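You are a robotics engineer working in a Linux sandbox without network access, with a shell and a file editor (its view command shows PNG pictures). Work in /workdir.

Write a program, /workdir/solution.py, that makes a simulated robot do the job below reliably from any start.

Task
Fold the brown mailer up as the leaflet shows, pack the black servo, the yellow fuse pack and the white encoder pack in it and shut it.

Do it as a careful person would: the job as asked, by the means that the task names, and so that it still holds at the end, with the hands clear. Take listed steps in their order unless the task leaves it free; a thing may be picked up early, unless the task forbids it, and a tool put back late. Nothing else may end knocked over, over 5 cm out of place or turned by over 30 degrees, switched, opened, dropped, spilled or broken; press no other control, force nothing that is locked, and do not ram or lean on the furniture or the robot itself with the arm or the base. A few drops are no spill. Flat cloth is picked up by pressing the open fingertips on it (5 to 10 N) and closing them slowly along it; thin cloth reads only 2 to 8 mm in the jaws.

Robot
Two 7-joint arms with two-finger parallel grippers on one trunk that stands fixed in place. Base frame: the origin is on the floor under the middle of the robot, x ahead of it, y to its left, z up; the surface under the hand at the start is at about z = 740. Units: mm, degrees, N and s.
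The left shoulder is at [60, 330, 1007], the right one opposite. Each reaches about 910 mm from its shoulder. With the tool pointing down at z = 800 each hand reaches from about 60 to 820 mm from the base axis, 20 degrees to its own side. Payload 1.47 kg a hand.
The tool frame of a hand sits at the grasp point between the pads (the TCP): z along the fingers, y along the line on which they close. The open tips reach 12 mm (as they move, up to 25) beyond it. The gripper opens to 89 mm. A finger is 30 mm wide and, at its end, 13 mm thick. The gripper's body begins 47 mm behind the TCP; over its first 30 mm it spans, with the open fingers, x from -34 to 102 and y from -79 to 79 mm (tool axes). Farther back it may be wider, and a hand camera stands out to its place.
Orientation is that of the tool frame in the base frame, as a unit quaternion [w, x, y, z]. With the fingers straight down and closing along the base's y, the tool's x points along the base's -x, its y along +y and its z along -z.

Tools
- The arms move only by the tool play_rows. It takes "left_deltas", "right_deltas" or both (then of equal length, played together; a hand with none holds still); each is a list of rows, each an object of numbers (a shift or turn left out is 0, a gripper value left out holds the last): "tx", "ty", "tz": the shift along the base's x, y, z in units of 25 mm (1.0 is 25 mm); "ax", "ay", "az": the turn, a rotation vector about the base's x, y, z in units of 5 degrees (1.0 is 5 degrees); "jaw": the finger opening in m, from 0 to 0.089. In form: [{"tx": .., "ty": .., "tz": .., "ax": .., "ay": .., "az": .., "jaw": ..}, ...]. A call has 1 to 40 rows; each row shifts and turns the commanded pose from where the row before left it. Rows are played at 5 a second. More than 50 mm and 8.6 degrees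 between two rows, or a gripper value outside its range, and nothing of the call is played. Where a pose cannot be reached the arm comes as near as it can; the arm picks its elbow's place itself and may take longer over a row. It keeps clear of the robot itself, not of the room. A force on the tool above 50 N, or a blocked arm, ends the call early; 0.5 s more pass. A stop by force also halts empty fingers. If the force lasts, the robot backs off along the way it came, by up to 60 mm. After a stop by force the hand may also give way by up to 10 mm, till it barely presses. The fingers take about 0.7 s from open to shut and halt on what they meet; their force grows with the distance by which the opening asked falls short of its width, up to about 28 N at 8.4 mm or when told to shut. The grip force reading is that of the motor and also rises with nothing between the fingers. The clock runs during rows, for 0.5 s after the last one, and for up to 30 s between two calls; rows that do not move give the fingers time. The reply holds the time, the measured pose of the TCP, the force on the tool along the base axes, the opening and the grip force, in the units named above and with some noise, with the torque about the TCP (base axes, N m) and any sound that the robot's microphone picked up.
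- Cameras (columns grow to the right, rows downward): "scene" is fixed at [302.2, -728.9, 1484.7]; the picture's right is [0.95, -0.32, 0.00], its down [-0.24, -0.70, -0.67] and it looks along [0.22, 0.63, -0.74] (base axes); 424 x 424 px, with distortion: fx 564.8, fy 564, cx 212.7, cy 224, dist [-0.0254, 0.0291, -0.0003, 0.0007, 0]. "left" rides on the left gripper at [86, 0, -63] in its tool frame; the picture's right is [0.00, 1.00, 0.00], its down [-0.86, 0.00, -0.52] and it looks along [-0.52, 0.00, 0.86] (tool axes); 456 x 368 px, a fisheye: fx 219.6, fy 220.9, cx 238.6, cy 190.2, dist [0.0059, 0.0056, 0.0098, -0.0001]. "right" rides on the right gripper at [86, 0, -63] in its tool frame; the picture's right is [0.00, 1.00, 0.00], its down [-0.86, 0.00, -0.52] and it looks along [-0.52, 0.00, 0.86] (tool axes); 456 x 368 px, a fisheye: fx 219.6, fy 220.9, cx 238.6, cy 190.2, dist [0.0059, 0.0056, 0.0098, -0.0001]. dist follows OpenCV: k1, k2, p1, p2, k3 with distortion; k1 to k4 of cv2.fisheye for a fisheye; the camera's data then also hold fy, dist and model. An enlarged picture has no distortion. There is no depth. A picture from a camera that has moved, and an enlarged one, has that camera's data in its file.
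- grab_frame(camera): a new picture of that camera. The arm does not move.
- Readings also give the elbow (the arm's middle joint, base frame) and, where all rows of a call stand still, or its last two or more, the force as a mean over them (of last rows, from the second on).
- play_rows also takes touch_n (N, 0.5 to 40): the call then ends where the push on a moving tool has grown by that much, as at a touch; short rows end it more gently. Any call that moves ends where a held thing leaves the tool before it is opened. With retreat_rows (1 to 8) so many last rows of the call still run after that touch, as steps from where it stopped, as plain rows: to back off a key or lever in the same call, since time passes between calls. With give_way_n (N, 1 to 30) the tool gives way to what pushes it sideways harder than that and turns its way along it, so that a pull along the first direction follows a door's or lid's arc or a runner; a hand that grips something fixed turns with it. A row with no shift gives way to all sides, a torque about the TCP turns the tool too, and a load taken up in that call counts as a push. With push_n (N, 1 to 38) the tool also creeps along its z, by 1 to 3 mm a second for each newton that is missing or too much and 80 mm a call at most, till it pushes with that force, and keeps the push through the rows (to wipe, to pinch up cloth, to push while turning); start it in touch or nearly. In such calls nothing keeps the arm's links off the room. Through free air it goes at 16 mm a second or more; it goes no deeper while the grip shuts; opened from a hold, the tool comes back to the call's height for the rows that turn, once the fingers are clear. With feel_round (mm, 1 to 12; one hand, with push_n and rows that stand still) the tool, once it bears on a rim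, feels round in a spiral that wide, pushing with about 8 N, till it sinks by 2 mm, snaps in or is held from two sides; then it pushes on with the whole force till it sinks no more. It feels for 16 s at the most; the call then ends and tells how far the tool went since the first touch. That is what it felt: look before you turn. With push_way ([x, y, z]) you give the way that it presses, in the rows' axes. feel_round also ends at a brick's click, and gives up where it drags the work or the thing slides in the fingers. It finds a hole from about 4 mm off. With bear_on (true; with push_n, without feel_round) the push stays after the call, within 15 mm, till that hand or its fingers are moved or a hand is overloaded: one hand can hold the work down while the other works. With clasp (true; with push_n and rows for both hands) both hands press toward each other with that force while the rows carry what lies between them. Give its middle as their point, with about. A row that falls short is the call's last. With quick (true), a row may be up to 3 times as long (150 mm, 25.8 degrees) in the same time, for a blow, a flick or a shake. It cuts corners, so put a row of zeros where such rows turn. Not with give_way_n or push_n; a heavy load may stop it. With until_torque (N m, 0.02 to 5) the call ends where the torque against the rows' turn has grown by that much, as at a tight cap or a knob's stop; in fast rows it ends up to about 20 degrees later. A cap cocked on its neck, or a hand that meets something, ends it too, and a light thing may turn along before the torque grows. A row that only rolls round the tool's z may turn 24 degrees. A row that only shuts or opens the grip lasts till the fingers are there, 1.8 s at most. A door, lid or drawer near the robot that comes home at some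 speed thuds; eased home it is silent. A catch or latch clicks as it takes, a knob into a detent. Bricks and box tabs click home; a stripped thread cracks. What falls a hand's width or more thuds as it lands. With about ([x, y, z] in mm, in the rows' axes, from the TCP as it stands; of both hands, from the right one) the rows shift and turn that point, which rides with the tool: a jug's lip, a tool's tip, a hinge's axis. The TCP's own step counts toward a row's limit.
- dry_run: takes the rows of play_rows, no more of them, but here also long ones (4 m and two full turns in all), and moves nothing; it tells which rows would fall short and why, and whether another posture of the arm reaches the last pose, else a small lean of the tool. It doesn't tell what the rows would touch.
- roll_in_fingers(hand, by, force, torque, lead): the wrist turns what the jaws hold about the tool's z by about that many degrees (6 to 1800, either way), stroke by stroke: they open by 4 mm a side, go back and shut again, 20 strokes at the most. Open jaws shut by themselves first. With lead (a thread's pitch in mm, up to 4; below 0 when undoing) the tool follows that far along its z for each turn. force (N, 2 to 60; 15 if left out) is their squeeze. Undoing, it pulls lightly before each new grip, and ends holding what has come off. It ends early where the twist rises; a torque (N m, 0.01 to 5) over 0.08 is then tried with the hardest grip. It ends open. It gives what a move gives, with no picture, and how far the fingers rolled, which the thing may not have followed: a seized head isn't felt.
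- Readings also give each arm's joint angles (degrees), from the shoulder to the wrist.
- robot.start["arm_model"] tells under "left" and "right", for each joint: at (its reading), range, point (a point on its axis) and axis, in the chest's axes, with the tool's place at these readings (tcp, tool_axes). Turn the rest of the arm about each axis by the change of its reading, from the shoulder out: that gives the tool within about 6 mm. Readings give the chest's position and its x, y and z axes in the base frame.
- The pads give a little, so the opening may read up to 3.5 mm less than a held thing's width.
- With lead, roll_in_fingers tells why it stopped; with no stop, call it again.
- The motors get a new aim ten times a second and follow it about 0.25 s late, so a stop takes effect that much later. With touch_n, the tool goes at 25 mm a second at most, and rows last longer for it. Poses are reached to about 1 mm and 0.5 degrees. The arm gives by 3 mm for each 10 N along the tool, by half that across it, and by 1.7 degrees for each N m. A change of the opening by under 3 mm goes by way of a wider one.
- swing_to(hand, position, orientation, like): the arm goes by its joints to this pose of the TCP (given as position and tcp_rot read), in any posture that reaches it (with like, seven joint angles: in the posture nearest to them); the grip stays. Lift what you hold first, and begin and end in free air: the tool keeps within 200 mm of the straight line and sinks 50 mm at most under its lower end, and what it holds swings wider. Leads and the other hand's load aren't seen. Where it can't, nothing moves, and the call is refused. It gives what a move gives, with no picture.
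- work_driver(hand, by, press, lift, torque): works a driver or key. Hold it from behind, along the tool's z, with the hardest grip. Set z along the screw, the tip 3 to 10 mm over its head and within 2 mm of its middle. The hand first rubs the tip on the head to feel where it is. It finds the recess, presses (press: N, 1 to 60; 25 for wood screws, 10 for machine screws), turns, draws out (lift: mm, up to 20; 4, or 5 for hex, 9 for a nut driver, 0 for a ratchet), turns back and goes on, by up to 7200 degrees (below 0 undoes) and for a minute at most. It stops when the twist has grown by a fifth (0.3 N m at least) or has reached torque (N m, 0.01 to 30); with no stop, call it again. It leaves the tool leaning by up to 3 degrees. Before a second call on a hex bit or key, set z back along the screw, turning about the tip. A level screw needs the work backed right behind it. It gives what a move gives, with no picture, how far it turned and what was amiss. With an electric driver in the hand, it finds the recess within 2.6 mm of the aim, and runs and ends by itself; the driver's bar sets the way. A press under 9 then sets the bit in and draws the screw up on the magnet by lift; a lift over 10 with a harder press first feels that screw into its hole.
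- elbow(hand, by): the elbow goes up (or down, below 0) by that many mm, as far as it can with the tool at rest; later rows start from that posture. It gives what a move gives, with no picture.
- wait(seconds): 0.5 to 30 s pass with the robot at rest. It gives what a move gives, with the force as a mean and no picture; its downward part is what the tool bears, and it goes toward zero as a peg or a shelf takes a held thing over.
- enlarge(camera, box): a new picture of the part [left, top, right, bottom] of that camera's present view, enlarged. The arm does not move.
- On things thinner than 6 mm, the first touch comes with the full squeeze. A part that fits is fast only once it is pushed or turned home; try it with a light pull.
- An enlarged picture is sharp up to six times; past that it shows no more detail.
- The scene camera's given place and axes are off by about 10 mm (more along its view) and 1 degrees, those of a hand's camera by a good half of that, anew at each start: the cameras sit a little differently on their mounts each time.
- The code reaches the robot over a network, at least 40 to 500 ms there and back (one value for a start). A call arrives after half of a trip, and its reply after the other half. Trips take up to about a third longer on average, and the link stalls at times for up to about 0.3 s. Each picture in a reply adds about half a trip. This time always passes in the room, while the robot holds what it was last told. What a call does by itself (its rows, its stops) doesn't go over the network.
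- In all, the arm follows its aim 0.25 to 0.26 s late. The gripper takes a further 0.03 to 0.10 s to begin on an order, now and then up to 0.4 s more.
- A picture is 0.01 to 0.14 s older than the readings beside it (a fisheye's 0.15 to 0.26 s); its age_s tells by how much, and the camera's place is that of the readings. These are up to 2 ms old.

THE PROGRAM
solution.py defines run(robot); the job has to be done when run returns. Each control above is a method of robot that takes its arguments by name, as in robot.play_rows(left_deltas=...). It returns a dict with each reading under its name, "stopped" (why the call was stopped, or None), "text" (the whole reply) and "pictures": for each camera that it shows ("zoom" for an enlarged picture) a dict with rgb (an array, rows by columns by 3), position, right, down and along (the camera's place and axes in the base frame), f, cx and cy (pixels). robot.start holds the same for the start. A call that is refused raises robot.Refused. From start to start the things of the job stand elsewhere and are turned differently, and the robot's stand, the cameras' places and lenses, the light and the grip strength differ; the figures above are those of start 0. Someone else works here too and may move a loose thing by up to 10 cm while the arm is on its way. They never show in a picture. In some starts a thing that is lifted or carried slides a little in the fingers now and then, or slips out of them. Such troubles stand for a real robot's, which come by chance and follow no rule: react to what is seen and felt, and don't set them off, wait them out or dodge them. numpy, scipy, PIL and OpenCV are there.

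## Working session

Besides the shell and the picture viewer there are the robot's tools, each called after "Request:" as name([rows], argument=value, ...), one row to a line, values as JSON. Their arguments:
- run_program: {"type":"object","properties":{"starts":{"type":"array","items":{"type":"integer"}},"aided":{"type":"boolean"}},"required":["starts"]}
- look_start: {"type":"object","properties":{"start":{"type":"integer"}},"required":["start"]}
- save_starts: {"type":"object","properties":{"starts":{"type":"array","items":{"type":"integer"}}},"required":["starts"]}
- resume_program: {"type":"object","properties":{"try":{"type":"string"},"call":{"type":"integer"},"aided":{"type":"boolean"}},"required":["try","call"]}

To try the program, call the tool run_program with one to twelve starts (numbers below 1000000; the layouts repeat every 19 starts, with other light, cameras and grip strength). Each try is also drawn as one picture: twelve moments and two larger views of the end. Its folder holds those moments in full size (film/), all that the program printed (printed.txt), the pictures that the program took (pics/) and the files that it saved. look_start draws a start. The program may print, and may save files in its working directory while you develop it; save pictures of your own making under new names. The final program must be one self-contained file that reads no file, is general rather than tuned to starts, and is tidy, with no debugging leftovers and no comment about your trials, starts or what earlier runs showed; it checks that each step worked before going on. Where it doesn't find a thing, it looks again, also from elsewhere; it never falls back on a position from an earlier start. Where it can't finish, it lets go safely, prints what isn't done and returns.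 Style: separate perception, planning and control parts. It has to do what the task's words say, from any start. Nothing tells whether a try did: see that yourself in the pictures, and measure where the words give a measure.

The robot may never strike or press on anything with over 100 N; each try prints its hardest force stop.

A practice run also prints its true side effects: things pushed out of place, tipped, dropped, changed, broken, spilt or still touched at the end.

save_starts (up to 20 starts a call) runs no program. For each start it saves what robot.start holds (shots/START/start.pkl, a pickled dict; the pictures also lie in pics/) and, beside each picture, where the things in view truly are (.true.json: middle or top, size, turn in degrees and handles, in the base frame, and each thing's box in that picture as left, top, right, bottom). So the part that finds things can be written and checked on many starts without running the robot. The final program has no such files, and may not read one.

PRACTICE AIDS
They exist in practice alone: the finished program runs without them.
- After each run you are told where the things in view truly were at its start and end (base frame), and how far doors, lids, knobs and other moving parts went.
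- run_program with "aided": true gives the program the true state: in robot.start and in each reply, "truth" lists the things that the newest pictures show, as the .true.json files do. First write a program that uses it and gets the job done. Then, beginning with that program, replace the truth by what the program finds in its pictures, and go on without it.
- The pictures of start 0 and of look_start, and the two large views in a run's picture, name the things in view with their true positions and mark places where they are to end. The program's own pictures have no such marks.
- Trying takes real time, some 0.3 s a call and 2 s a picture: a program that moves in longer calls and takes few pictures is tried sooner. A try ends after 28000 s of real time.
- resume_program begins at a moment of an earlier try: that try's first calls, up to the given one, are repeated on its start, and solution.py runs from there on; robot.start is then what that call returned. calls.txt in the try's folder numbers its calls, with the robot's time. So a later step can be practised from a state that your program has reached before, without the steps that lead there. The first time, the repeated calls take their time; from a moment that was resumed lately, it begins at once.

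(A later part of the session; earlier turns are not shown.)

```bash
cd /workdir; cat src/10_geometry.py src/20_perception.py | head -700
```

```text
"""Folds a roll-end mailer from its flat blank, packs three things in it and shuts it.

Units are mm, degrees and N. The mailer's frame has its origin on the table under the middle
of the base panel, with u toward the lid, v to the left and z up.
"""
import itertools
from collections import namedtuple

import cv2
import numpy as np
from scipy.ndimage import median_filter
from scipy.spatial.transform import Rotation


# =============================================================================================
# Geometry and models
# =============================================================================================

X, Y, Z = np.eye(3)
TABLE_Z = 740.0
HANDS = ("left", "right")
SIDE = {"left": 1, "right": -1}
OTHER = {"left": "right", "right": "left"}


class Setback(Exception):
    """A step went wrong in a way that another attempt may mend."""


class Unfinished(Exception):
    """The job can't be carried on."""


def sin(degrees):
    return np.sin(np.radians(degrees))


def cos(degrees):
    return np.cos(np.radians(degrees))


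def tan(degrees):
    return np.tan(np.radians(degrees))


def wrap(degrees, period=360):
    return (degrees + period / 2) % period - period / 2


def ramp(x, keys, values):
    return float(np.interp(x, keys, values))


def unit(vector):
    vector = np.asarray(vector, float)
    return vector / np.linalg.norm(vector, axis=-1, keepdims=True)


def turn(axis, degrees=1.0):
    """Rotation matrix of the rotation vector axis * degrees."""
    return cv2.Rodrigues(np.radians(np.asarray(axis, float) * degrees))[0]


def rotation_vector(matrix):
    return Rotation.from_matrix(matrix).as_rotvec(degrees=True)


def frame(z, x):
    """Right-handed axes with the given z and with x as near to the given one as can be."""
    z = unit(z)
    x = unit(np.asarray(x, float) - z * (z @ x))
    return np.column_stack([x, np.cross(z, x), z])


class Pose(namedtuple("Pose", "p R jaw")):
    """Place and axes of a tool, and the opening of its fingers (None: as it is)."""

    def moved(self, *shift):
        return self._replace(p=self.p + np.ravel(shift))

    def backed(self, distance):
        return self.moved(-self.R[:, 2] * distance)

    def opened(self, jaw):
        return self._replace(jaw=jaw)

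    def turned(self, rotation, about):
        return Pose(about + rotation @ (self.p - about), rotation @ self.R, self.jaw)


# ---- The hands

def camera_way(hand, heading):
    """Where a hand's camera stands: 0 toward the robot, 90 toward the other arm."""
    return np.array([-cos(heading), -SIDE[hand] * sin(heading), 0.0])


def hand_axes(hand, heading=0, ahead=0, outward=0):
    """Axes of a hand that points down, its wrist leaning ahead and to its own side."""
    return frame([-tan(ahead), -SIDE[hand] * tan(outward), -1], camera_way(hand, heading))


def split_axes(hand, R):
    """The lean (a level rotation vector) and the heading that make up a hand's axes."""
    axis = np.cross(-Z, R[:, 2])
    size = np.linalg.norm(axis)
    lean = axis / max(size, 1e-9) * np.degrees(np.arctan2(size, -R[2, 2]))
    x = turn(lean).T @ R[:, 0]
    return lean, np.degrees(np.arctan2(-SIDE[hand] * x[1], -x[0]))


def from_shoulder(hand, point):
    """The level way from the hand's shoulder to a point."""
    return (point - [60, 330 * SIDE[hand], 0]) * [1, 1, 0]


def bearing(hand, point):
    """By what angle the arm is turned inward when its hand is at the point."""
    x, y, _ = from_shoulder(hand, point)
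    return float(np.degrees(np.arctan2(-SIDE[hand] * y, x)))


def least_heading(hand, point):
    """The heading at which the wrist's last joint nears its end; it has 330 degrees from there."""
    return 12 - bearing(hand, point)


def wound(hand, pose):
    """The pose's heading, as counted within the wrist's range."""
    low = least_heading(hand, pose.p) - 15
    return (split_axes(hand, pose.R)[1] - low) % 360 + low


def tip_reach(jaw):
    """How far the fingertips reach beyond the TCP."""
    return ramp(jaw, [0, 15, 30, 45, 60, 75, 89], [24.3, 25.2, 25.0, 23.7, 21.0, 17.3, 12.2])


def tips_at(point, R, jaw=0):
    """The pose that has the point midway between the fingertips."""
    return Pose(np.asarray(point, float) - R[:, 2] * tip_reach(jaw), R, jaw)


def touching(point, R, way, jaw=0):
    """The pose whose foremost fingertip corner, seen along the way, is at the point."""
    corner = np.clip((R.T @ way)[:2] / 0.1, -1, 1) * [15, 6.5 + jaw / 2]
    return tips_at(point - R[:, :2] @ corner, R, jaw)


def hand_blocks(jaw):
    """Corners (low, high) of blocks in the tool frame that enclose a hand."""
    tip, half = tip_reach(jaw), jaw / 2
    finger = [((-15, half, tip - 38), (15, half + 6.5, tip)),
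              ((-8, half + 6.5, tip - 48), (8, half + 13, tip - 9)),
              ((-12, half + 2, tip - 68), (12, half + 30, tip - 48)),
              ((-6, 50, -88), (6, 86, -44))]
    body = [((-20, -50, -78), (28, 50, -48)), ((-56, -45, -152), (37, 45, -78)),
            ((-45, -45, -300), (45, 45, -152)), ((36, -15, -125), (102, 15, -60))]
    blocks = np.array(finger + list(np.array(finger) * [1, -1, 1]) + body, float)
    return blocks.min(axis=1), blocks.max(axis=1)


# ---- The mailer

CARD = 2.8
HEEL = np.array([56.0, 0, 0])
Panel = namedtuple("Panel", "parent hinge axis outline")


def blank_panels():
    """The panels of the flat blank, each with the crease about which it folds up."""
    def both_halves(half):
        return half + [(u, -v) for u, v in reversed(half)]

    panels = {
        "base": Panel(None, (0, 0), Y, both_halves([(-56, 88), (56, 88)])),
        "front wall": Panel("base", (-56, 0), Y, both_halves(
            [(-108, 0.1), (-111.2, 7.8), (-119, 11), (-119, 85), (-56, 85)])),
        "back wall": Panel("base", (56, 0), -Y, both_halves([(56, 85), (119, 85)])),
        "lid": Panel("back wall", (119, 0), -Y, both_halves([(119, 77), (229, 77)])),
        "tuck flap": Panel("lid", (229, 0), -Y, both_halves(
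            [(229, 72.3), (266, 72.3), (273.7, 70.8), (280.1, 66.4), (284.5, 60), (286, 52.3)]))}
    ear = [(117, 85), (115.3, 112), (101, 137), (62.5, 137), (59.3, 134), (59.3, 85)]
    inner = [(54, 158.5), (51, 219), (41, 219), (40, 222.5), (20, 222.5), (19, 219)]
    for hand, s in SIDE.items():
        for name, parent, hinge, outline in (
                ("front ear", "front wall", 85, [(-u, v) for u, v in ear]),
                ("back ear", "back wall", 85, ear),
                ("outer wall", "base", 88, [(-58, 88), (58, 88), (58, 151.5), (-58, 151.5)]),
                ("wall top", f"{hand} outer wall", 151.5,
                 [(-55, 151.5), (55, 151.5), (55, 158.5), (-55, 158.5)]),
                ("inner wall", f"{hand} wall top", 158.5,
                 inner + [(-u, v) for u, v in reversed(inner)]),
                ("lid wing", "lid", 77, [(122, 77), (124, 88), (131, 99), (142, 111), (156, 122),
                                         (169, 130.5), (204, 130.5), (222.5, 77)])):
            panels[f"{hand} {name}"] = Panel(parent, (0, hinge * s), X * s,
                                             [(u, v * s) for u, v in outline])
    return panels


def outline_points(outline, spacing):
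    """Points along a closed outline, at the card's middle depth, and the outward normal of each."""
    corners = np.array([(u, v, CARD / 2) for u, v in outline])
    sides = np.roll(corners, -1, axis=0) - corners
    winding = np.sign(np.cross(corners, sides)[:, 2].sum())
    points, normals = [], []
    for corner, side in zip(corners, sides):
        count = int(np.linalg.norm(side) / spacing + 0.5)
        points += [corner + side * (k + 0.5) / count for k in range(count)]
        normals += [unit(np.cross(side, Z)) * winding for _ in range(count)]
    return np.array(points), np.array(normals)


def rim_points(outline, spacing):
    """The corners of an outline and points between them, at the card's middle depth."""
    corners = np.array([(u, v, CARD / 2) for u, v in outline])
    return np.vstack([np.linspace(a, b, int(np.linalg.norm(b - a) / spacing) + 1, endpoint=False)
                      for a, b in zip(corners, np.roll(corners, -1, axis=0))])


PANELS = blank_panels()
SMALL_FLAPS = [f"{hand} {name}" for hand in HANDS for name in ("front ear", "back ear", "lid wing")]
SPRINGY = ["front wall", "back wall", "lid", "tuck flap"] + SMALL_FLAPS
SIDE_SHAPES = {"flat": (0, 0, 0), "raised": (22, 0, 0), "bent": (46, 30, 0), "sprung": (48, 52, 46),
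               "standing": (89.5, 84, 95.5)}
PANEL_POINTS = {name: outline_points(panel.outline, 10)[0] for name, panel in PANELS.items()}


def side_angles(hand, shape):
    return {f"{hand} {name}": angle
            for name, angle in zip(("outer wall", "wall top", "inner wall"), SIDE_SHAPES[shape])}


class Mailer(dict):
    """State of the mailer: x, y, yaw, each crease's angle, and whether it has rocked onto its lid."""

    def __missing__(self, key):
        return 0.0

    def but(self, changes):
        return Mailer({**self, **changes})

    @property
    def origin(self):
        return np.array([self["x"], self["y"], TABLE_Z])

    @property
    def axes(self):
        return turn(Z, self["yaw"])

    @property
    def rock(self):
        return turn(Y, self["rocked"] * self["back wall"])

    def toward(self, other, share):
        return self.but({key: self[key] + (other[key] - self[key]) * share for key in ("x", "y", "yaw")})

    def near(self, other, distance, degrees, sideways=None):
        return (abs(self["x"] - other["x"]) < distance and abs(self["yaw"] - other["yaw"]) < degrees
                and abs(self["y"] - other["y"]) < (sideways or distance))

    def folds(self):
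        """For each panel, the rotation and shift from the flat blank to the mailer's frame."""
        found = {}
        for name, panel in PANELS.items():
            R, t = found.get(panel.parent, (np.eye(3), np.zeros(3)))
            hinge, fold = np.array([*panel.hinge, CARD / 2]), turn(panel.axis, self[name])
            found[name] = R @ fold, R @ (hinge - fold @ hinge) + t
        return found

    def spot(self, name, u, v, depth=0.0):
        """A point of a panel, at a depth from its outside, and the panel's axes."""
        R, t = self.folds()[name]
        return R @ [u, v, depth] + t, R

    def placed(self):
        """For each panel, the rotation and shift from the flat blank to the base frame."""
        axes, origin = self.axes @ self.rock, self.origin + self.axes @ (HEEL - self.rock @ HEEL)
        return {name: (axes @ R, axes @ t + origin) for name, (R, t) in self.folds().items()}

    def to_base(self, pose):
        return Pose(self.origin + self.axes @ pose.p, self.axes @ pose.R, pose.jaw)

    def from_base(self, point):
        return self.axes.T @ (point - self.origin)


# ---- The things to pack

BODIES = {"black servo": (40, 36, 20), "yellow fuse pack": (56, 36, 17),
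          "white encoder pack": (52, 42, 19)}


def block_corners(place, length, width, height):
    """The upper corners of a block that stands on the table at (x, y, yaw)."""
    corners = np.array([(-1, -1, 2), (1, -1, 2), (1, 1, 2), (-1, 1, 2)]) / 2 * [length, width, height]
    return corners @ turn(Z, place[2]).T + [*place[:2], TABLE_Z]


class Thing(namedtuple("Thing", "name x y yaw size")):
    """A thing at rest; its size is given along its yaw, across it and upward."""

    @property
    def foot(self):
        return np.array([self.x, self.y, TABLE_Z])

    @property
    def rim(self):
        corners = block_corners((self.x, self.y, self.yaw), *self.size)
        return np.vstack(np.linspace(corners, np.roll(corners, 1, axis=0), 5, endpoint=False))


# =============================================================================================
# Perception
# =============================================================================================

def soft(values, middle, width):
    """-1 well under the middle, +1 well over it."""
    return np.clip((values - middle) / width, -1, 1)


def sample(image, pixels):
    pixels = pixels.astype(np.float32)
    return cv2.remap(image.astype(np.float32), pixels[..., 0], pixels[..., 1], cv2.INTER_LINEAR)


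def fill(mask, pixels):
    return cv2.fillPoly(mask, [np.int32(pixels * 16)], 1, shift=4)


def climb(score, start, steps):
    """Pattern search for the highest score near a start."""
    best = np.array(start, float)
    top = score(best)
    for moves in (np.vstack([np.diag(steps), -np.diag(steps)]) / k for k in (1, 2, 4, 8)):
        for _ in range(12):
            value, k = max((score(best + move), k) for k, move in enumerate(moves))
            if value <= top:
                break
            best, top = best + moves[k], value
    return top, tuple(best)


class Table(namedtuple("Table", "edge slope far left right")):
    """The table's top: the line of its front edge, and how far it is free."""

    def edge_at(self, y):
        return self.edge + self.slope * y

    @property
    def edge_yaw(self):
        return -np.degrees(np.arctan(self.slope))

    def holds(self, spots, margin=0):
        x, y = spots[..., 0], spots[..., 1]
        return ((x > self.edge_at(y) + margin) & (x < self.far - margin)
                & (y > self.right + margin) & (y < self.left - margin))


class View:
    """A hand camera's picture, and the place from which it was taken."""

    COARSE = 4
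    FIELD = np.radians(60)

    def __init__(self, hand, picture, poses):
        self.hand, self.poses = hand, poses
        self.given_place = np.array(picture["position"], float)
        self.given_axes = np.column_stack([picture[key] for key in ("right", "down", "along")])
        self.focal = np.array([picture["f"], picture["fy"]])
        self.middle = np.array([picture["cx"], picture["cy"]])
        self.lens = [*picture["dist"][::-1], 1]
        red, self.light, blue = cv2.split(
            cv2.GaussianBlur(picture["rgb"].astype(np.float32), (0, 0), 0.7) + 2)
        self.tints = np.log(red / self.light), np.log(self.light / blue)

    def mount(self, correction):
        self.place = self.given_place + self.given_axes @ correction[:3]
        self.axes = self.given_axes @ turn(correction[3:])

    def project(self, points):
        local = (points - self.place) @ self.axes
        across = np.maximum(np.hypot(local[..., 0], local[..., 1]), 1e-6)
        angle = np.minimum(np.arctan2(across, local[..., 2]), 1.9)
        stretch = angle * np.polyval(self.lens, angle ** 2) / across
        return local[..., :2] * stretch[..., None] * self.focal + self.middle

    def rays(self, pixels):
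        flat = (pixels - self.middle) / self.focal
        across = np.maximum(np.linalg.norm(flat, axis=-1, keepdims=True), 1e-6)
        angles = np.linspace(0, 1.6, 80)
        angle = np.interp(across, angles * np.polyval(self.lens, angles ** 2), angles)
        return np.concatenate([flat / across * np.sin(angle), np.cos(angle)], -1) @ self.axes.T

    def on_level(self, pixels, height=0):
< truncated lines 396-407 >
..., correction, white, table):
        """Works out which pixels tell something, and how much each speaks for card."""
        def enlarged(mask):
            return cv2.resize(np.float32(mask), self.light.shape[::-1]) > 0.9

        self.mount(correction)
        rows, columns = np.array(self.light.shape) // self.COARSE
        pixels = (np.dstack(np.meshgrid(range(columns), range(rows))) + 0.5) * self.COARSE - 0.5
        rays = self.rays(pixels)
        hidden = np.any([self.hits_hand(rays, pose) for pose in self.poses.values()], axis=0)
        self.usable = enlarged((rays @ self.axes[:, 2] > np.cos(self.FIELD)) & ~hidden)
        self.central = enlarged(rays @ self.axes[:, 2] > cos(48))
        self.on_table = enlarged(table.holds(self.on_level(pixels)) if table else np.zeros_like(hidden))
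        self.red, self.yellow = self.tints[0] - white[0], self.tints[1] - white[1]
        card = soft(self.red - 0.1 * np.clip(self.yellow, 0, 0.6), 0.075, 0.05)
        card = np.where(self.on_table, card, np.minimum(0.4 * soft(-self.red, -0.35, 0.05), card))
        self.card = card * self.usable * ((self.yellow < 1) | (card < 0))
        self.coarse_card = cv2.resize(self.card, (columns, rows), interpolation=cv2.INTER_AREA)

    def coarse(self, pixels):
        return (pixels + 0.5) / self.COARSE - 0.5


# ---- Fitting the mailer's model to pictures

class Outlines:
    """Points of all panels, so that they can be placed and drawn in one go."""

    def __init__(self, points):
        self.points = np.vstack(points)
        self.panel = np.repeat(range(len(points)), list(map(len, points)))
        self.breaks = np.cumsum(list(map(len, points)))[:-1]

    def placed(self, box):
        R, t = map(np.array, zip(*box.placed().values()))
        return np.einsum("nij,nj->ni", R[self.panel], self.points) + t[self.panel]

    def drawn(self, pixels, shape):
        mask = np.zeros(shape, np.uint8)
        for polygon in np.split(pixels, self.breaks):
            fill(mask, polygon)
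        return mask


RIMS = Outlines([rim_points(panel.outline, 25) for panel in PANELS.values()])
EDGES = [Outlines([outline_points(panel.outline, 7)[0] + shift(outline_points(panel.outline, 7)[1])
                   for panel in PANELS.values()])
         for shift in (lambda n: -Z * CARD / 2, lambda n: Z * CARD / 2,
                       lambda n: np.cross(n, Z) - Z * CARD / 2)]


def cover(views, points):
    """How much of what looks like card the mailer covers, with its rims at these points."""
    return sum(float(view.coarse_card[RIMS.drawn(view.coarse(view.project(points)),
                                                 view.coarse_card.shape) > 0].sum()) for view in views)


class Silhouette:
    """Points of the mailer's outline in one view, each matched with a nearby edge of card."""

    def __init__(self, view, box, reach):
        self.view = view
        points = [edges.placed(box) for edges in EDGES]
        outer, inner, beside = map(view.project, points)
        normal = unit((beside - outer)[:, ::-1] * [1, -1] + 1e-9)
        index, normal = np.tile(np.arange(len(outer)), 2), np.vstack([normal, -normal])
        face = ((inner - outer)[index] * normal).sum(1) > 0
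        pixel = np.where(face[:, None], inner[index], outer[index])
        scale = np.hypot(1, view.focal[0] / np.linalg.norm(points[0] - view.place, axis=1))[index]

        def at(image, steps):
            return sample(image, pixel[:, None] + (normal * scale[:, None])[:, None]
                          * np.reshape(steps, (1, -1, 1)))

        covered = RIMS.drawn(view.project(RIMS.placed(box)), view.light.shape)
        keep = (at(covered, [1.5, 3]).max(1) < 0.5) & (at(view.usable, [-2, 3]).min(1) > 0.5)
        if not keep.any():
            keep[0] = True
        self.index, self.face = index[keep], face[keep]
        pixel, normal, scale = pixel[keep], normal[keep], scale[keep]
        steps = np.arange(-reach - 2, reach + 2.1, 0.5)
        red = at(np.clip(view.red, -0.1, 0.3), steps)
        means = sum(red[:, k:len(steps) - 3 + k] for k in range(4)) / 4
        drop = (means[:, :-5] - means[:, 5:]) * (at(view.usable, steps[8:]) > 0.5)
        merit = np.maximum(drop, 0) * np.exp(-(steps[4:-4] / reach) ** 2 / 2)
        peak = merit * (np.abs(steps[4:-4] - steps[4:-4][merit.argmax(1), None]) < 1.1)
        peak = np.maximum(peak - 0.7 * merit.max(1, keepdims=True), 0) + 1e-12
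        self.offset = peak @ steps[4:-4] / peak.sum(1)
        self.on_table = at(view.on_table, [3])[:, 0] > 0.5
        over_floor = ~self.on_table & (at(view.red, steps).max(1) > 0.35)
        self.weight = np.clip((drop.max(1) - 0.03) / 0.06, 0, 1) * ~over_floor
        self.target, self.gauge = pixel + normal * (self.offset * scale)[:, None], normal / scale[:, None]

    def misses(self, outer, inner):
        points = np.where(self.face[:, None], inner[self.index], outer[self.index])
        return ((self.view.project(points) - self.target) * self.gauge).sum(1)

    def tally(self):
        """How many points should show against the table, and how many of them do."""
        return self.on_table.sum(), (self.on_table & (self.weight > 0.4) & (np.abs(self.offset) < 1.8)).sum()


def refine(views, box, leeway, mounts=None):
    """Fits the values named in leeway, and the cameras' mounts if given, to the edges of card."""
    sigma = np.array([*leeway.values()] + ([6] * 3 + [0.7] * 3) * 2 * bool(mounts))
    change = np.zeros(len(sigma))

    def changed(by):
        if mounts:
            mounts.update(zip(HANDS, by[len(leeway):].reshape(2, 6)))
            for view in views:
                view.mount(mounts[view.hand])
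        return box.but({key: box[key] + float(value) for key, value in zip(leeway, by)})

    def misses(by):
        state = changed(by)
        faces = [edges.placed(state) for edges in EDGES[:2]]
        return np.concatenate([outline.misses(*faces) for outline in outlines])

    for reach in (10, 10, 7, 5, 4, 3):
        outlines = [Silhouette(view, changed(change), reach) for view in views]
        weight = np.concatenate([outline.weight for outline in outlines]) / 3
        miss, step = misses(change), np.zeros(len(sigma))
        slopes = np.column_stack([(misses(change + d) - miss) / 0.1 for d in np.eye(len(sigma)) * 0.1])
        for _ in range(5):
            weighted = slopes.T * weight / (1 + ((miss + slopes @ step) * 4 / reach) ** 2)
            step = -np.linalg.solve(weighted @ slopes + np.diag(sigma ** -2.0),
                                    weighted @ miss + change / sigma ** 2)
        change += step
    return changed(change)


def agreement(views, box):
    """The share of the mailer's outline that the pictures bear out."""
    due, found = np.sum([Silhouette(view, box, 4).tally() for view in views], axis=0)
    return found / (due + 5)


def search(views, box, reach, degrees):
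    """The few places around the given one at which the mailer covers most card."""
    rims = (RIMS.placed(box) - box.origin) @ box.axes

    def score(place):
        return cover(views, rims @ turn(Z, place[2]).T + [*place[:2], TABLE_Z])

    shifts = np.arange(-reach, reach + 1, 20)
    places = [(box["x"] + x, box["y"] + y, box["yaw"] + yaw) for x in shifts for y in shifts
              for yaw in range(-degrees, degrees + 1, 10)]
    found = sorted(climb(score, place, [10, 10, 5]) for place in sorted(places, key=score)[-8:])
    boxes = []
    for _, place in reversed(found):
        other = box.but(dict(zip(("x", "y", "yaw"), place)))
        if not any(other.near(known, 8, 4) for known in boxes):
            boxes.append(other)
    return boxes[:3]


def variants(box, part):
    """The states that a crease, or a whole side, may be in."""
    if part == "rocked":
        return [{part: 1 - box[part]}]
    if part in HANDS:
        return [side_angles(part, shape) for shape in SIDE_SHAPES]
    angles = {"front wall": (0, 111), "back wall": (0, 101)}.get(part, (-15, 121))
    return [{part: angle} for angle in range(*angles, 5)]


def scan(views, box, parts):
    """Tries each of the parts through its states; a change has to be borne out clearly."""
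    for part in parts:
        changes = [{}] + variants(box, part)
        scores = [cover(views, RIMS.placed(box.but(change)))
                  - 0.25 * max((abs(angle - box[key]) for key, angle in change.items()), default=0)
                  for change in changes]
        if max(scores) > scores[0] + 6:
            box = box.but(changes[int(np.argmax(scores))])
    return box


# ---- The things to pack

class Evidence:
    """How much each pixel of a view speaks for one of the things."""

    def __init__(self, view, name, box):
        self.view, self.name = view, name
        self.scale = view.focal[0] / (view.place[2] - TABLE_Z)
        rims, raised = RIMS.placed(box), np.zeros(view.light.shape, np.uint8)
        for panel in np.split(rims, RIMS.breaks):
            if panel[:, 2].max() > TABLE_Z + 12:
                fill(raised, view.project(panel))
        self.open = view.usable & (cv2.dilate(raised, np.ones((5, 5))) == 0)
        self.ground = self.open & view.on_table
        self.shades = np.log(view.light), view.yellow
        light = view.light / self.shaped(view.light * self.ground + 1, cv2.MORPH_CLOSE, 75)
        label = np.maximum(soft(light, 0.6, 0.15), 0.7 * soft(view.red, 0.7, 0.2) - 0.3)
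        self.label = np.minimum(label, soft(view.red - view.yellow, -0.6, 0.2)) * self.open
        self.body = self.colour(light) * self.open

    def shaped(self, image, how, millimetres):
        size = int(millimetres * self.scale / 2) * 2 + 1
        return cv2.morphologyEx(image.astype(np.float32), how, np.ones((size, size), np.uint8))

    def colour(self, light):
        red, yellow = self.view.red, self.view.yellow
        if self.name == "black servo":
            return np.maximum(soft(-light, -0.45, 0.12), soft(red, 0.7, 0.2))
        lit = self.shaped(self.view.light, cv2.MORPH_CLOSE, 8)
        grey = self.ground & (red < 0.1) & (light > 0.55)
        bright = soft(lit / self.shaped(np.where(grey, lit, 999), cv2.MORPH_OPEN, 80), 1.17, 0.12)
        if self.name == "yellow fuse pack":
            body = np.minimum(soft(yellow - red, 0.35, 0.2), soft(red, 0, 0.04))
            body = np.where(red < 0.1, np.maximum(body, np.minimum(bright, 0)), body)
        else:
            body = np.minimum(bright, soft(-yellow, -0.2, 0.1))
        body = np.minimum(np.maximum(body, soft(-yellow, 0.2, 0.12)), soft(light, 0.15, 0.1))
        return self.shaped(body, cv2.MORPH_CLOSE, 9)

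    def score(self, place, size):
        """How well a block of this size at this place matches the colours; about 1 at best."""
        def pixels(*sides):
            return self.view.project(block_corners(place, *sides))

        def hull(margin):
            corners = [pixels(size[0] + margin, size[1] + margin, height) for height in (0, size[2])]
            return cv2.convexHull(np.float32(np.vstack(corners)))[:, 0]

        top, wide = pixels(*size), hull(12)
        low = np.clip(wide.min(0), 0, np.array(self.body.shape[::-1]) - 2).astype(int)
        high = np.clip(wide.max(0), low + 2, 2000).astype(int)
        body, label, shown = (image[low[1]:high[1] + 1, low[0]:high[0] + 1]
                              for image in (self.body, self.label, self.open))
        in_top, in_hull, in_wide, in_label = (fill(np.zeros(body.shape, np.uint8), polygon - low) > 0
                                              for polygon in (top, hull(0), wide, pixels(size[0], 8, size[2])))
        if self.name == "black servo" and size == BODIES[self.name]:
            body = np.where(in_label, 0.6 + label, np.where(in_top, np.maximum(body, -0.3), body))
        sides = 0.2 if self.name == "white encoder pack" else 1
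        total = (body[in_top].sum() + sides * np.maximum(body[in_hull & ~in_top], -0.5).sum()
                 - np.maximum(body[in_wide & ~in_hull], 0).sum())
        area = sides * cv2.contourArea(hull(0)) + (1 - sides) * cv2.contourArea(np.float32(top)) + 30
        return total / area * min(1, (in_wide & shown).sum() / cv2.contourArea(wide)) ** 2

    def outline(self, place, size):
        """How sharply the sides of the block's top stand out; 1 at best."""
        def along(margin):
            corners = block_corners(place, size[0] + margin, size[1] + margin, size[2])
            return self.view.project(np.linspace(corners, np.roll(corners, 1, axis=0), 12)[1:-1])

        inside, outside = along(-3), along(3)
        steps = sum(np.abs(sample(shade, inside) - sample(shade, outside)) for shade in self.shades)
        return float(np.tanh(steps / 0.4).mean())

    def printed(self, place, size):
        """How surely the block's top bears print or a label."""
        inner = self.view.project(block_corners(place, size[0] - 8, size[1] - 8, size[2]))
        shade = sample(self.shades[0], np.linspace(*np.linspace(inner[:2], inner[:1:-1], 15).swapaxes(0, 1), 15))
        return float(np.clip((shade - cv2.blur(shade, (5, 5))).std() / 0.04, 0, 1))

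    def spots(self):
        """The few spots of the table where the thing's colours stand out most."""
        def blurred(image, millimetres):
            return cv2.GaussianBlur(np.float32(image), (0, 0), millimetres * self.scale)

        body = np.where(self.ground, self.body, np.minimum(self.body, 0))
        peaks = (blurred(body, 5) - blurred(np.maximum(body, 0), 22) * 0.7) * self.view.central
        pixels = np.argwhere(body > 0)[:, ::-1]
        for _ in range(4):
            _, height, _, peak = cv2.minMaxLoc(peaks)
            if height < 0.05:
                return
            cv2.circle(peaks, peak, int(35 * self.scale), 0, -1)
            for _ in range(3):
                distances = np.linalg.norm(pixels - peak, axis=1)
                peak = pixels[distances < distances.min() + 32 * self.scale].mean(0)
            yield self.view.on_level(peak, 14)

    def matches(self, sizes):
        """Fits the thing to each of these spots."""
        for spot, size in itertools.product(self.spots(), sizes):
            def score(place):
                return self.score(place, size) + self.outline(place, size) * 0.7

            shifts = np.arange(-12, 13, 6)
            starts = sorted(itertools.product(spot[0] + shifts, spot[1] + shifts, range(0, 180, 15)), key=score)
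            _, place = max(climb(score, start, [3, 3, 6]) for start in starts[-3:])
            outline = self.outline(place, size)
            trust = max(self.printed(place, size), ramp(outline, [0.35, 0.62], [0, 0.9]))
            yield (min(self.score(place, size), 0.8) + outline / 2) * trust, Thing(self.name, *place, size)


def area_in_box(view, box, name):
    """How many square mm of the thing's colour show through the box's opening."""
    u, v = np.meshgrid(np.arange(-50, 51, 2.0), np.arange(-76, 77, 2.0))
    pixels = view.project(np.dstack([u, v, np.full_like(u, 21)]) @ box.axes.T + box.origin)
```

```bash
cd /workdir; sed -n 385,532p src/20_perception.py
```

```text
def area_in_box(view, box, name):
    """How many square mm of the thing's colour show through the box's opening."""
    u, v = np.meshgrid(np.arange(-50, 51, 2.0), np.arange(-76, 77, 2.0))
    pixels = view.project(np.dstack([u, v, np.full_like(u, 21)]) @ box.axes.T + box.origin)
    eye = box.from_base(view.place)
    to_rim = 44 / (eye[2] - 21)
    shown = ((np.abs(u + (eye[0] - u) * to_rim) < 51) & (np.abs(v + (eye[1] - v) * to_rim) < 76)
             & (sample(view.usable, pixels) > 0.9))
    red, yellow, light = (sample(image, pixels) for image in (view.red, view.yellow, view.light))
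    light /= np.percentile(view.light[view.usable], 60)

    def shaped(image, how, size):
        return cv2.morphologyEx(np.float32(image * shown), how, np.ones((size, size)), borderValue=0)

    if name == "black servo":
        beside_sharp_edge = shaped(shaped(light, cv2.MORPH_DILATE, 3) > 1.5 * light, cv2.MORPH_DILATE, 13)
        found = beside_sharp_edge * (light < 0.25) * (shaped(light, cv2.MORPH_DILATE, 15) > 2.5 * light)
    elif name == "yellow fuse pack":
        found = (yellow - red > 0.6) & (light > 0.35)
    else:
        white = (red < 0.13) & (yellow < 0.25) & (light > 0.4)
        found = shaped(shaped(white, cv2.MORPH_CLOSE, 3), cv2.MORPH_OPEN, 9)
    return 4 * (found * shown).sum()


class Eyes:
    """Takes pictures with the hand cameras and finds the table, the mailer and the things."""

    GROUND = np.dstack(np.meshgrid(np.arange(180, 1050, 3.0), np.arange(-750, 751, 3.0), indexing="ij")
                       + (np.full((290, 501), TABLE_Z),))

    def __init__(self, robot, arms):
        self.robot, self.arms = robot, arms
        self.mounts = {hand: np.zeros(6) for hand in HANDS}
        self.whites = {hand: np.zeros(2) for hand in HANDS}
        self.table = None

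    def views(self, hands):
        poses = {hand: self.arms.pose(hand) for hand in HANDS}
        return self.prepared([View(hand, self.robot.grab_frame(camera=hand)["pictures"][hand], poses)
                              for hand in hands])

    def prepared(self, views):
        for view in views:
            view.prepare(self.mounts[view.hand], self.whites[view.hand], self.table)
        return views

    def from_above(self, views, image):
        """A map of the table's level: the mean of what the views see there, or NaN."""
        pixels = [view.project(self.GROUND) for view in views]
        seen = [sample(view.usable, p) > 0.9 for view, p in zip(views, pixels)]
        total = sum(sample(image(view), p) * s for view, p, s in zip(views, pixels, seen))
        return np.where(sum(seen) > 0, total / np.maximum(sum(seen), 1), np.nan)

    def find_blank(self, views):
        """Takes the table's grey as white, then finds the flat blank as the largest piece of card."""
        ahead = (np.abs(self.GROUND[..., 0] - 570) < 120) & (np.abs(self.GROUND[..., 1]) < 450)
        for view in views:
            self.whites[view.hand] = [np.nanpercentile(self.from_above([view], lambda v: v.tints[k])[ahead], 30)
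                                      for k in range(2)]
        self.table = None
        card = self.from_above(self.prepared(views), lambda view: view.card) > 0.2
        count, _, stats, middles = cv2.connectedComponentsWithStats(cv2.erode(np.uint8(card), np.ones((9, 9))))
        if count < 2:
            raise Setback("the blank isn't to be seen")
        column, row = middles[1 + stats[1:, cv2.CC_STAT_AREA].argmax()].astype(int)
        x, y, _ = self.GROUND[row, column]
        box = search(views, Mailer(x=x - 45, y=y, yaw=0), 80, 70)[0]
        return refine(views, box, {"x": 20, "y": 20, "yaw": 10})

    def calibrate(self, views, box):
        """Finds how the cameras sit, from the blank as seen with the hands turned two ways."""
        for _ in range(2):
            box = refine(views, box, {"x": 20, "y": 20, "yaw": 10}, self.mounts)
        self.table = self.find_table(self.prepared(views), box)
        if min(agreement([view], box) for view in self.prepared(views)) < 0.6:
            raise Setback("the pictures of the blank don't agree")
        return box

    def find_table(self, views, box):
        def grey(view):
            return np.minimum(soft(-np.abs(view.red), -0.11, 0.04), soft(-view.yellow, -0.4, 0.1))

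        def bound(profile, start, way, least):
            profile = median_filter(profile, 51, mode="nearest")[start::way]
            return start + way * np.append(np.flatnonzero(profile < least), len(profile) - 1)[0]

        xs, ys = self.GROUND[:, 0, 0], self.GROUND[0, :, 1]
        blank = RIMS.drawn((RIMS.placed(box)[:, 1::-1] - [ys[0], xs[0]]) / 3, self.GROUND.shape[:2])
        free = cv2.dilate(blank, np.ones((7, 7))) == 0
        over = np.where(free, self.from_above([view for view in views if view.place[2] < 1030], grey), np.nan)
        rise = np.nan_to_num(np.roll(over, -2, axis=0) - np.roll(over, 2, axis=0))
        rise[xs > box["x"]] = 0

        def along_edge(line):
            rows = (line[0] + ys * tan(line[1]) - xs[0]) / 3
            return float(sample(rise, np.dstack([np.arange(len(ys)), rows])).sum())

        lines = itertools.product(np.arange(xs[0], box["x"], 3), range(-6, 7))
        strength, (edge, angle) = climb(along_edge, max(lines, key=along_edge), [2, 0.5])
        if strength < 60:
            raise Setback("the table's edge isn't to be seen")
        top = np.where(free, self.from_above(views, grey), np.nan)
        seen, row = ~np.isnan(top), int((box["x"] - xs[0]) / 3)
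        band, strip = (xs > edge + 30) & (xs < edge + 330), np.abs(ys) < 150
        across = (np.nansum(top[band], axis=0) + 10) / (seen[band].sum(0) + 10)
        ahead = (np.nansum(top[:, strip], axis=1) + 25) / (seen[:, strip].sum(1) + 25)
        sides = [ys[bound(across, len(ys) // 2, way, 0.1)] for way in (1, -1)]
        return Table(edge, tan(angle), xs[bound(ahead, row + 80, 1, 0.7)] - 50, *sides)

    def track(self, box, loose):
        """The mailer's state now, given what is expected and which parts may be far from it."""
        def fitted(start):
            start = scan(views, start, loose * min(len(loose), 2))
            leeway = {"x": 10, "y": 10, "yaw": 5}
            leeway.update({crease: 1.5 for crease in SPRINGY if start[crease]})
            leeway.update({crease: 8 for crease in loose if crease in PANELS})
            found = refine(views, start, leeway)
            return agreement(views, found), found

        views = self.views(HANDS)
        share, found = fitted(box)
        if share < 0.75:
            starts = [box]
            if "rocked" in loose and box["back wall"] > 0:
                starts.append(box.but({"rocked": 1 - box["rocked"]}))
            fits = [fitted(other) for start in starts for other in search(views, start, 120, 30)]
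            share, found = max([(share + 0.05, found)] + fits, key=lambda fit: fit[0])
        if share < 0.5:
            raise Setback("the mailer isn't to be made out")
        return found.but({crease: box[crease] for crease in SMALL_FLAPS if crease not in loose})

    def find_thing(self, name, views, box):
        """The thing on the table, as the nearest view that shows it well has it, or None."""
        a, b, c = BODIES[name]
        matches, evidence = [], [Evidence(view, name, box) for view in views]
        for sizes, doubt in (([(a, b, c)], 0), ([(a, c, b), (b, c, a)], 0.15)):
            matches += [(merit - doubt - np.linalg.norm(thing.foot - seen.view.place) / 1000, thing)
                        for seen in evidence for merit, thing in seen.matches(sizes)
                        if merit - doubt > (0.88 if name == "black servo" else 0.58)]
            if matches and (len(views) > 1 or max(matches)[0] > 0.85):
                break
        return max(matches)[1] if matches else None

    def is_packed(self, name, box):
        return max(area_in_box(view, box, name) for view in self.views(HANDS)) > 700
```

```bash
cd /workdir; sed -n 1,330p src/50_job.py
```

```text
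class Job:
    """Carries the job out step by step, and looks at the result of each."""

    ATTEMPTS = 4

    def __init__(self, robot):
        self.arms = Arms(robot)
        self.eyes = Eyes(robot, self.arms)
        self.box = self.places = None
        self.things, self.done = {}, set()
        self.to_open, self.picked_at, self.stage = {}, {}, {}

    def steps(self):
        """What is to be done, how, and how to tell that it is."""
        def at_least(angle, *creases):
            return lambda: all(self.box[crease] >= angle for crease in creases)

        def noted(what):
            return lambda: what in self.done

        steps = [("find the mailer and the things", self.survey, (), noted("survey")),
                 ("make room for the blank", self.make_room, (), noted("room")),
                 ("crease the back wall", self.crease_back, (), at_least(17, "back wall")),
                 ("raise the front wall", self.raise_front, (), at_least(75, "front wall")),
                 ("raise the back wall", self.raise_back, (), at_least(52, "back wall"))]
        steps += [(f"fold the {hand} ears in", self.fold_ears, (hand,),
                   at_least(72, f"{hand} front ear", f"{hand} back ear")) for hand in HANDS[::-1]]
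        steps += [(f"roll the {hand} side in", self.roll_side, (hand,), noted(hand)) for hand in HANDS]
        steps += [(f"pack the {name}", self.pack, (name,), noted(name)) for name in SLOTS]
        steps += [(f"fold the {hand} lid wing in", self.fold_wing, (hand,),
                   at_least(80, f"{hand} lid wing")) for hand in HANDS]
        return steps + [("bend the tuck flap", self.bend_tuck, (), at_least(30, "tuck flap")),
                        ("shut the lid", self.shut, (), noted("shut"))]

    def carry_out(self):
        steps = self.steps()
        for index, (what, action, arguments, is_done) in enumerate(steps):
            try:
                self.insist(what, action, arguments, is_done)
            except Unfinished as reason:
                self.let_go()
                print(f"Stopped: {reason}. Not done: " + "; ".join(step[0] for step in steps[index:]))
                return
        print("The mailer is folded, packed and shut.")

    def insist(self, what, action, arguments, is_done):
        for attempt in range(self.ATTEMPTS):
            try:
                if attempt and "survey" in self.done:
                    self.take_stock()
                if not is_done():
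                    action(*arguments, attempt)
            except (Setback, self.arms.robot.Refused) as reason:
                print(f"Setback while trying to {what}: {reason}")
                self.let_go()
                continue
            if is_done():
                return
            print(f"The attempt to {what} didn't take.")
        raise Unfinished(f"couldn't {what}")

    # ---- Moves in the mailer's frame

    def go(self, hand, *poses, **options):
        return self.arms.follow(hand, [self.box.to_base(pose) for pose in poses], **options)

    def clear_way(self, hand, pose):
        """Goals that take a hand to a base-frame pose, over the mailer if need be."""
        start = self.arms.aim[hand].opened(None)
        ways = [[pose]] + [[at_least_high(start, height), at_least_high(pose, height), pose]
                           for height in (170, 230, 290)]
        if self.box is None:
            return ways[0]
        return max(ways, key=lambda way: min(clearance(self.arms.route(hand, way), self.box), 20) // 4)

    def withdraw(self, hand, heading=30):
        """Takes a hand out to its side, where it turns and the arm is straightened."""
        rest = rest_pose(hand, heading)
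        old = max(self.arms.heading[hand], least_heading(hand, rest.p) + 5)
        self.arms.travel({hand: self.clear_way(hand, rest_pose(hand, old))})
        self.arms.swing(hand, rest)

    def bring(self, poses):
        """Brings hands to base-frame poses in free air."""
        for hand, pose in poses.items():
            heading = wound(hand, pose)
            if (abs(heading - self.arms.heading[hand]) > 75 or self.arms.is_twisted(hand)
                    and np.linalg.norm(pose.p - self.arms.aim[hand].p) > 60):
                self.withdraw(hand, max(heading, 30))
        self.arms.travel({hand: self.clear_way(hand, pose) for hand, pose in poses.items()})

    def come(self, poses):
        self.bring({hand: self.box.to_base(pose) for hand, pose in poses.items()})

    def look(self, *loose):
        self.box = self.eyes.track(self.box, loose)

    def take_stock(self):
        """Looks at the mailer afresh, from high above."""
        self.bring({hand: overview_pose(hand, self.box["x"] - 110) for hand in HANDS})
        if self.box["tuck flap"] > 30:
            self.look("lid")
        elif self.box["left front ear"] > 70:
            self.look("back wall", *[hand for hand in HANDS if hand not in self.done])
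        else:
            self.look("rocked", "back wall", "front wall")

    def approach(self, plan, *loose, leeway=15, move=None):
        """Brings hands to the poses that the plan gives, until the mailer is seen to stay put."""
        for _ in range(3):
            before = self.box
            (move or self.come)(plan())
            self.look(*loose)
            if self.box.near(before, leeway, leeway / 2):
                return
        raise Setback("the mailer doesn't stay where it was seen")

    def expect(self, changes):
        self.box = self.box.but(changes)

    def press(self, hand, pose, newtons):
        self.arms.touch_down(hand, self.box.to_base(pose))
        self.arms.bear_down(hand, newtons)
        self.expect({"rocked": 0})

    def lift_off(self, hand, height):
        self.arms.set_aim(hand, self.arms.pose(hand))
        self.arms.shift(hand, 0, 0, height)

    def pinch(self, hand, pose, gap, thickness=CARD):
        self.go(hand, pose.opened(gap), step=18)
        self.to_open[hand] = gap
        self.arms.grip(hand, 0, still=2)
        if self.arms.width(hand) > thickness + 3:
            raise Setback(f"the {hand} hand holds more than it should")

    def release(self, hand, distance=80):
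        self.arms.set_aim(hand, self.arms.pose(hand))
        self.arms.grip(hand, self.to_open[hand])
        del self.to_open[hand]
        self.arms.follow(hand, [self.arms.aim[hand].backed(distance)])

    def slide_to(self, hand, place):
        """Slides the box, by the wall that the hand holds, to the given place."""
        goal = self.box.but({key: place[key] for key in ("x", "y", "yaw")})
        held = self.arms.aim[hand].turned(goal.axes @ self.box.axes.T, self.box.origin)
        self.arms.follow(hand, [held.moved(goal.origin - self.box.origin).opened(None)],
                         step=12, degrees=3)
        self.box = goal

    def let_go(self):
        """Puts back what is carried, opens what is pinched and takes both hands clear."""
        for hand in HANDS:
            try:
                self.arms.set_aim(hand, self.arms.pose(hand))
                if hand in self.picked_at:
                    self.put_back(hand)
                elif hand in self.to_open:
                    self.release(hand, 110)
                elif self.arms.aim[hand].p[2] < TABLE_Z + 260:
                    self.arms.follow(hand, [self.arms.aim[hand].backed(70).opened(None)], step=20)
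                self.arms.shift(hand, 0, 0, 30)
            except (Setback, self.arms.robot.Refused) as reason:
                print(f"The {hand} hand isn't clear: {reason}")

    # ---- Finding things and making room

    def survey(self, attempt):
        for hand in HANDS:
            self.arms.swing(hand, rest_pose(hand))
        self.bring({hand: overview_pose(hand, 400 + 50 * attempt) for hand in HANDS})
        views = self.eyes.views(HANDS)
        self.box = self.eyes.find_blank(views)
        for hand in HANDS[::-1]:
            self.arms.travel({OTHER[hand]: [rest_pose(OTHER[hand])], hand: [survey_pose(hand, self.box)]})
            views += self.eyes.views([hand])
        self.box = self.eyes.calibrate(views, self.box)
        for name in BODIES:
            self.place(name, self.eyes.find_thing(name, views, self.box), self.box.origin)
        self.done.add("survey")

    def make_room(self, attempt):
        def blocking():
            return [name for name, thing in self.things.items() if in_the_way(thing.x, thing.y, self.places.swept)]

        self.places = choose_places(self.box, self.eyes.table, self.things.values())
        for name in blocking()[::-1 if attempt % 2 else 1]:
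            self.park(name)
        if not blocking():
            self.done.add("room")

    def drag_to_edge(self):
        """Drags the blank under the fingertips of both hands; the strokes allow for their slip."""
        place, follows, stroke = self.places.at_edge, 0.87, None

        def pose(hand, share, height=0):
            return drag_pose(hand, self.box.toward(place, share)).moved(0, 0, height)

        def distance_to(box):
            return max(np.linalg.norm(drag_pose(hand, box).p - pose(hand, 0).p) for hand in HANDS)

        for _ in range(9):
            self.approach(lambda: {hand: pose(hand, 0, 140) for hand in HANDS}, "rocked",
                          leeway=30, move=self.bring)
            if self.box.near(place, 5, 3, sideways=15):
                return
            if stroke:
                follows = (follows + np.clip(distance_to(before) / stroke, 0.25, 0.95)) / 2
            before, length = self.box, distance_to(place)
            slip = min(length * (1 / follows - 1) / 2 + 3, 28) / length
            stroke = length * (1 + 2 * slip)
            self.arms.travel({hand: [pose(hand, -slip, 45)] for hand in HANDS})
            for hand in HANDS:
                self.arms.touch_down(hand, pose(hand, -slip))
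            touch = {hand: self.arms.aim[hand].p[2] - pose(hand, 0).p[2] for hand in HANDS}
            shares = [-slip, *np.linspace(-slip, 1 + slip, int(stroke / 10) + 3), 1 + slip]
            self.arms.play({hand: [pose(hand, share, touch[hand] - 8) for share in shares]
                            for hand in HANDS})
            self.arms.travel({hand: [pose(hand, 1 + slip, 35)] for hand in HANDS})
            self.expect({**place, "rocked": 0})
        raise Setback("the blank doesn't follow the hands")

    def stand_by_at_edge(self, hold):
        """The blank overhangs, the right hand is over the place where it will hold it."""
        def overhangs():
            return self.box.near(self.places.at_edge, 7, 5, sideways=25)

        for _ in range(3):
            if not overhangs():
                self.drag_to_edge()
            self.come({"left": watch_pose("left").moved(-30, 20, -30)})
            self.approach(lambda: {"right": hold.moved(0, 0, 90)}, "rocked")
            if overhangs():
                return
        raise Setback("the blank doesn't stay at the table's edge")

    # ---- Front and back wall

    def slip_under(self, hand, pose):
        self.come({hand: pose.moved(-5, 0, 0).backed(60)})
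        self.go(hand, pose.moved(-5, 0, 0), pose.moved(-1, 0, 0), step=15)

    def crease_back(self, attempt):
        """Bends the back wall's crease a little, so that a finger will go under the lid."""
        self.stand_by_at_edge(back_wall_press("right"))
        self.press("right", back_wall_press("right"), 22)
        start, peak = lift_pose("left", 0), 72 + 5 * attempt
        self.slip_under("left", start)
        self.go("left", *sweep(lambda a: lift_pose("left", a), 0, peak), step=20, still=3)
        self.go("left", *sweep(lambda a: lift_pose("left", a), peak, 35, peak, 25), step=30, still=3)
        self.go("left", lift_pose("left", 25).moved(-30, 0, 0), lift_pose("left", 25).moved(-40, 0, 90))
        self.lift_off("right", 90)
        self.expect({"back wall": 26})
        self.come({"left": watch_pose("left").moved(-30, 20, -30)})
        self.look("back wall", "rocked")

    def raise_front(self, attempt):
        hand = "left"
        self.stand_by_at_edge(base_press("right"))
        self.press("right", base_press("right"), 17)

        def pose(angle):
            return front_wall_pose(hand, self.box, angle)

        first, peak = max(0, self.box["front wall"] - 18), 153
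        self.slip_under(hand, pose(first))
        self.go(hand, *sweep(pose, first, 130), step=15)
        self.go(hand, *sweep(pose, 130, peak), step=2.5, still=3)
        self.arms.wait(5 + 3 * attempt)
        self.go(hand, *sweep(pose, peak, 66), step=15)
        self.go(hand, pose(66).moved(-20, 0, 80))
        self.lift_off("right", 90)
        self.expect({"front wall": 86, "left front ear": -12, "right front ear": -12})
        self.come({hand: watch_pose(hand)})
        self.look("front wall", "rocked")

    def hold_front(self, hand):
        self.pinch(hand, front_pinch(hand, self.box), 40)
        self.expect({"front wall": 88, "rocked": 0})
        self.go(hand, front_pinch(hand, self.box).moved(0, 0, -1), step=15, still=2)

    def raise_back(self, attempt):
        hand, hold = "right", flap_press("left")

        def pose(angle):
            return back_wall_pose(hand, self.box, angle)

        def first():
            return self.box["back wall"] - 8

        if not self.box.near(self.places.at_back, 25, 8):
            self.withdraw(hand, 270)
            self.approach(lambda: {"left": front_pinch("left", self.box).backed(75).opened(40)}, "rocked")
            self.hold_front("left")
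            self.slide_to("left", self.places.at_back)
            self.release("left")
        self.approach(lambda: {"left": hold.moved(0, 0, 130),
                               hand: pose(first()).backed(60).moved(0, 0, 50)}, "back wall", "rocked")
        self.press("left", hold, 16)
        self.go(hand, pose(first()).backed(60), pose(first()))
        self.go(hand, *sweep(pose, first(), 90), step=25, still=2)
        self.go(hand, *sweep(pose, 90, 136 + 3 * attempt), step=25, still=20)
        self.go(hand, *sweep(pose, 136, 62), step=30)
        self.go(hand, pose(62).backed(70))
        self.lift_off("left", 110)
        self.expect({"back wall": 69})
        self.withdraw(hand, 270)
        self.look("back wall")

    # ---- Ears and sides

    def fold_ears(self, hand, attempt):
        holder, s = OTHER[hand], SIDE[hand]

        def stand_off():
            return ear_pose(hand, self.box, "back", 0).moved(14, 85 * s, 105)

        self.approach(lambda: {holder: front_pinch(holder, self.box).backed(75).opened(40),
                               hand: stand_off()}, "back wall")
        self.hold_front(holder)
        if not self.box.near(self.places.at_work, 20, 6):
            self.withdraw(hand, 90)
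            self.slide_to(holder, self.places.at_work)
        self.approach(lambda: {hand: stand_off()}, "back wall")
        for end, toward_edge in (("back", 14), ("front", -14)):
            name = f"{hand} {end} ear"
            if self.box[name] >= 72:
                continue
```

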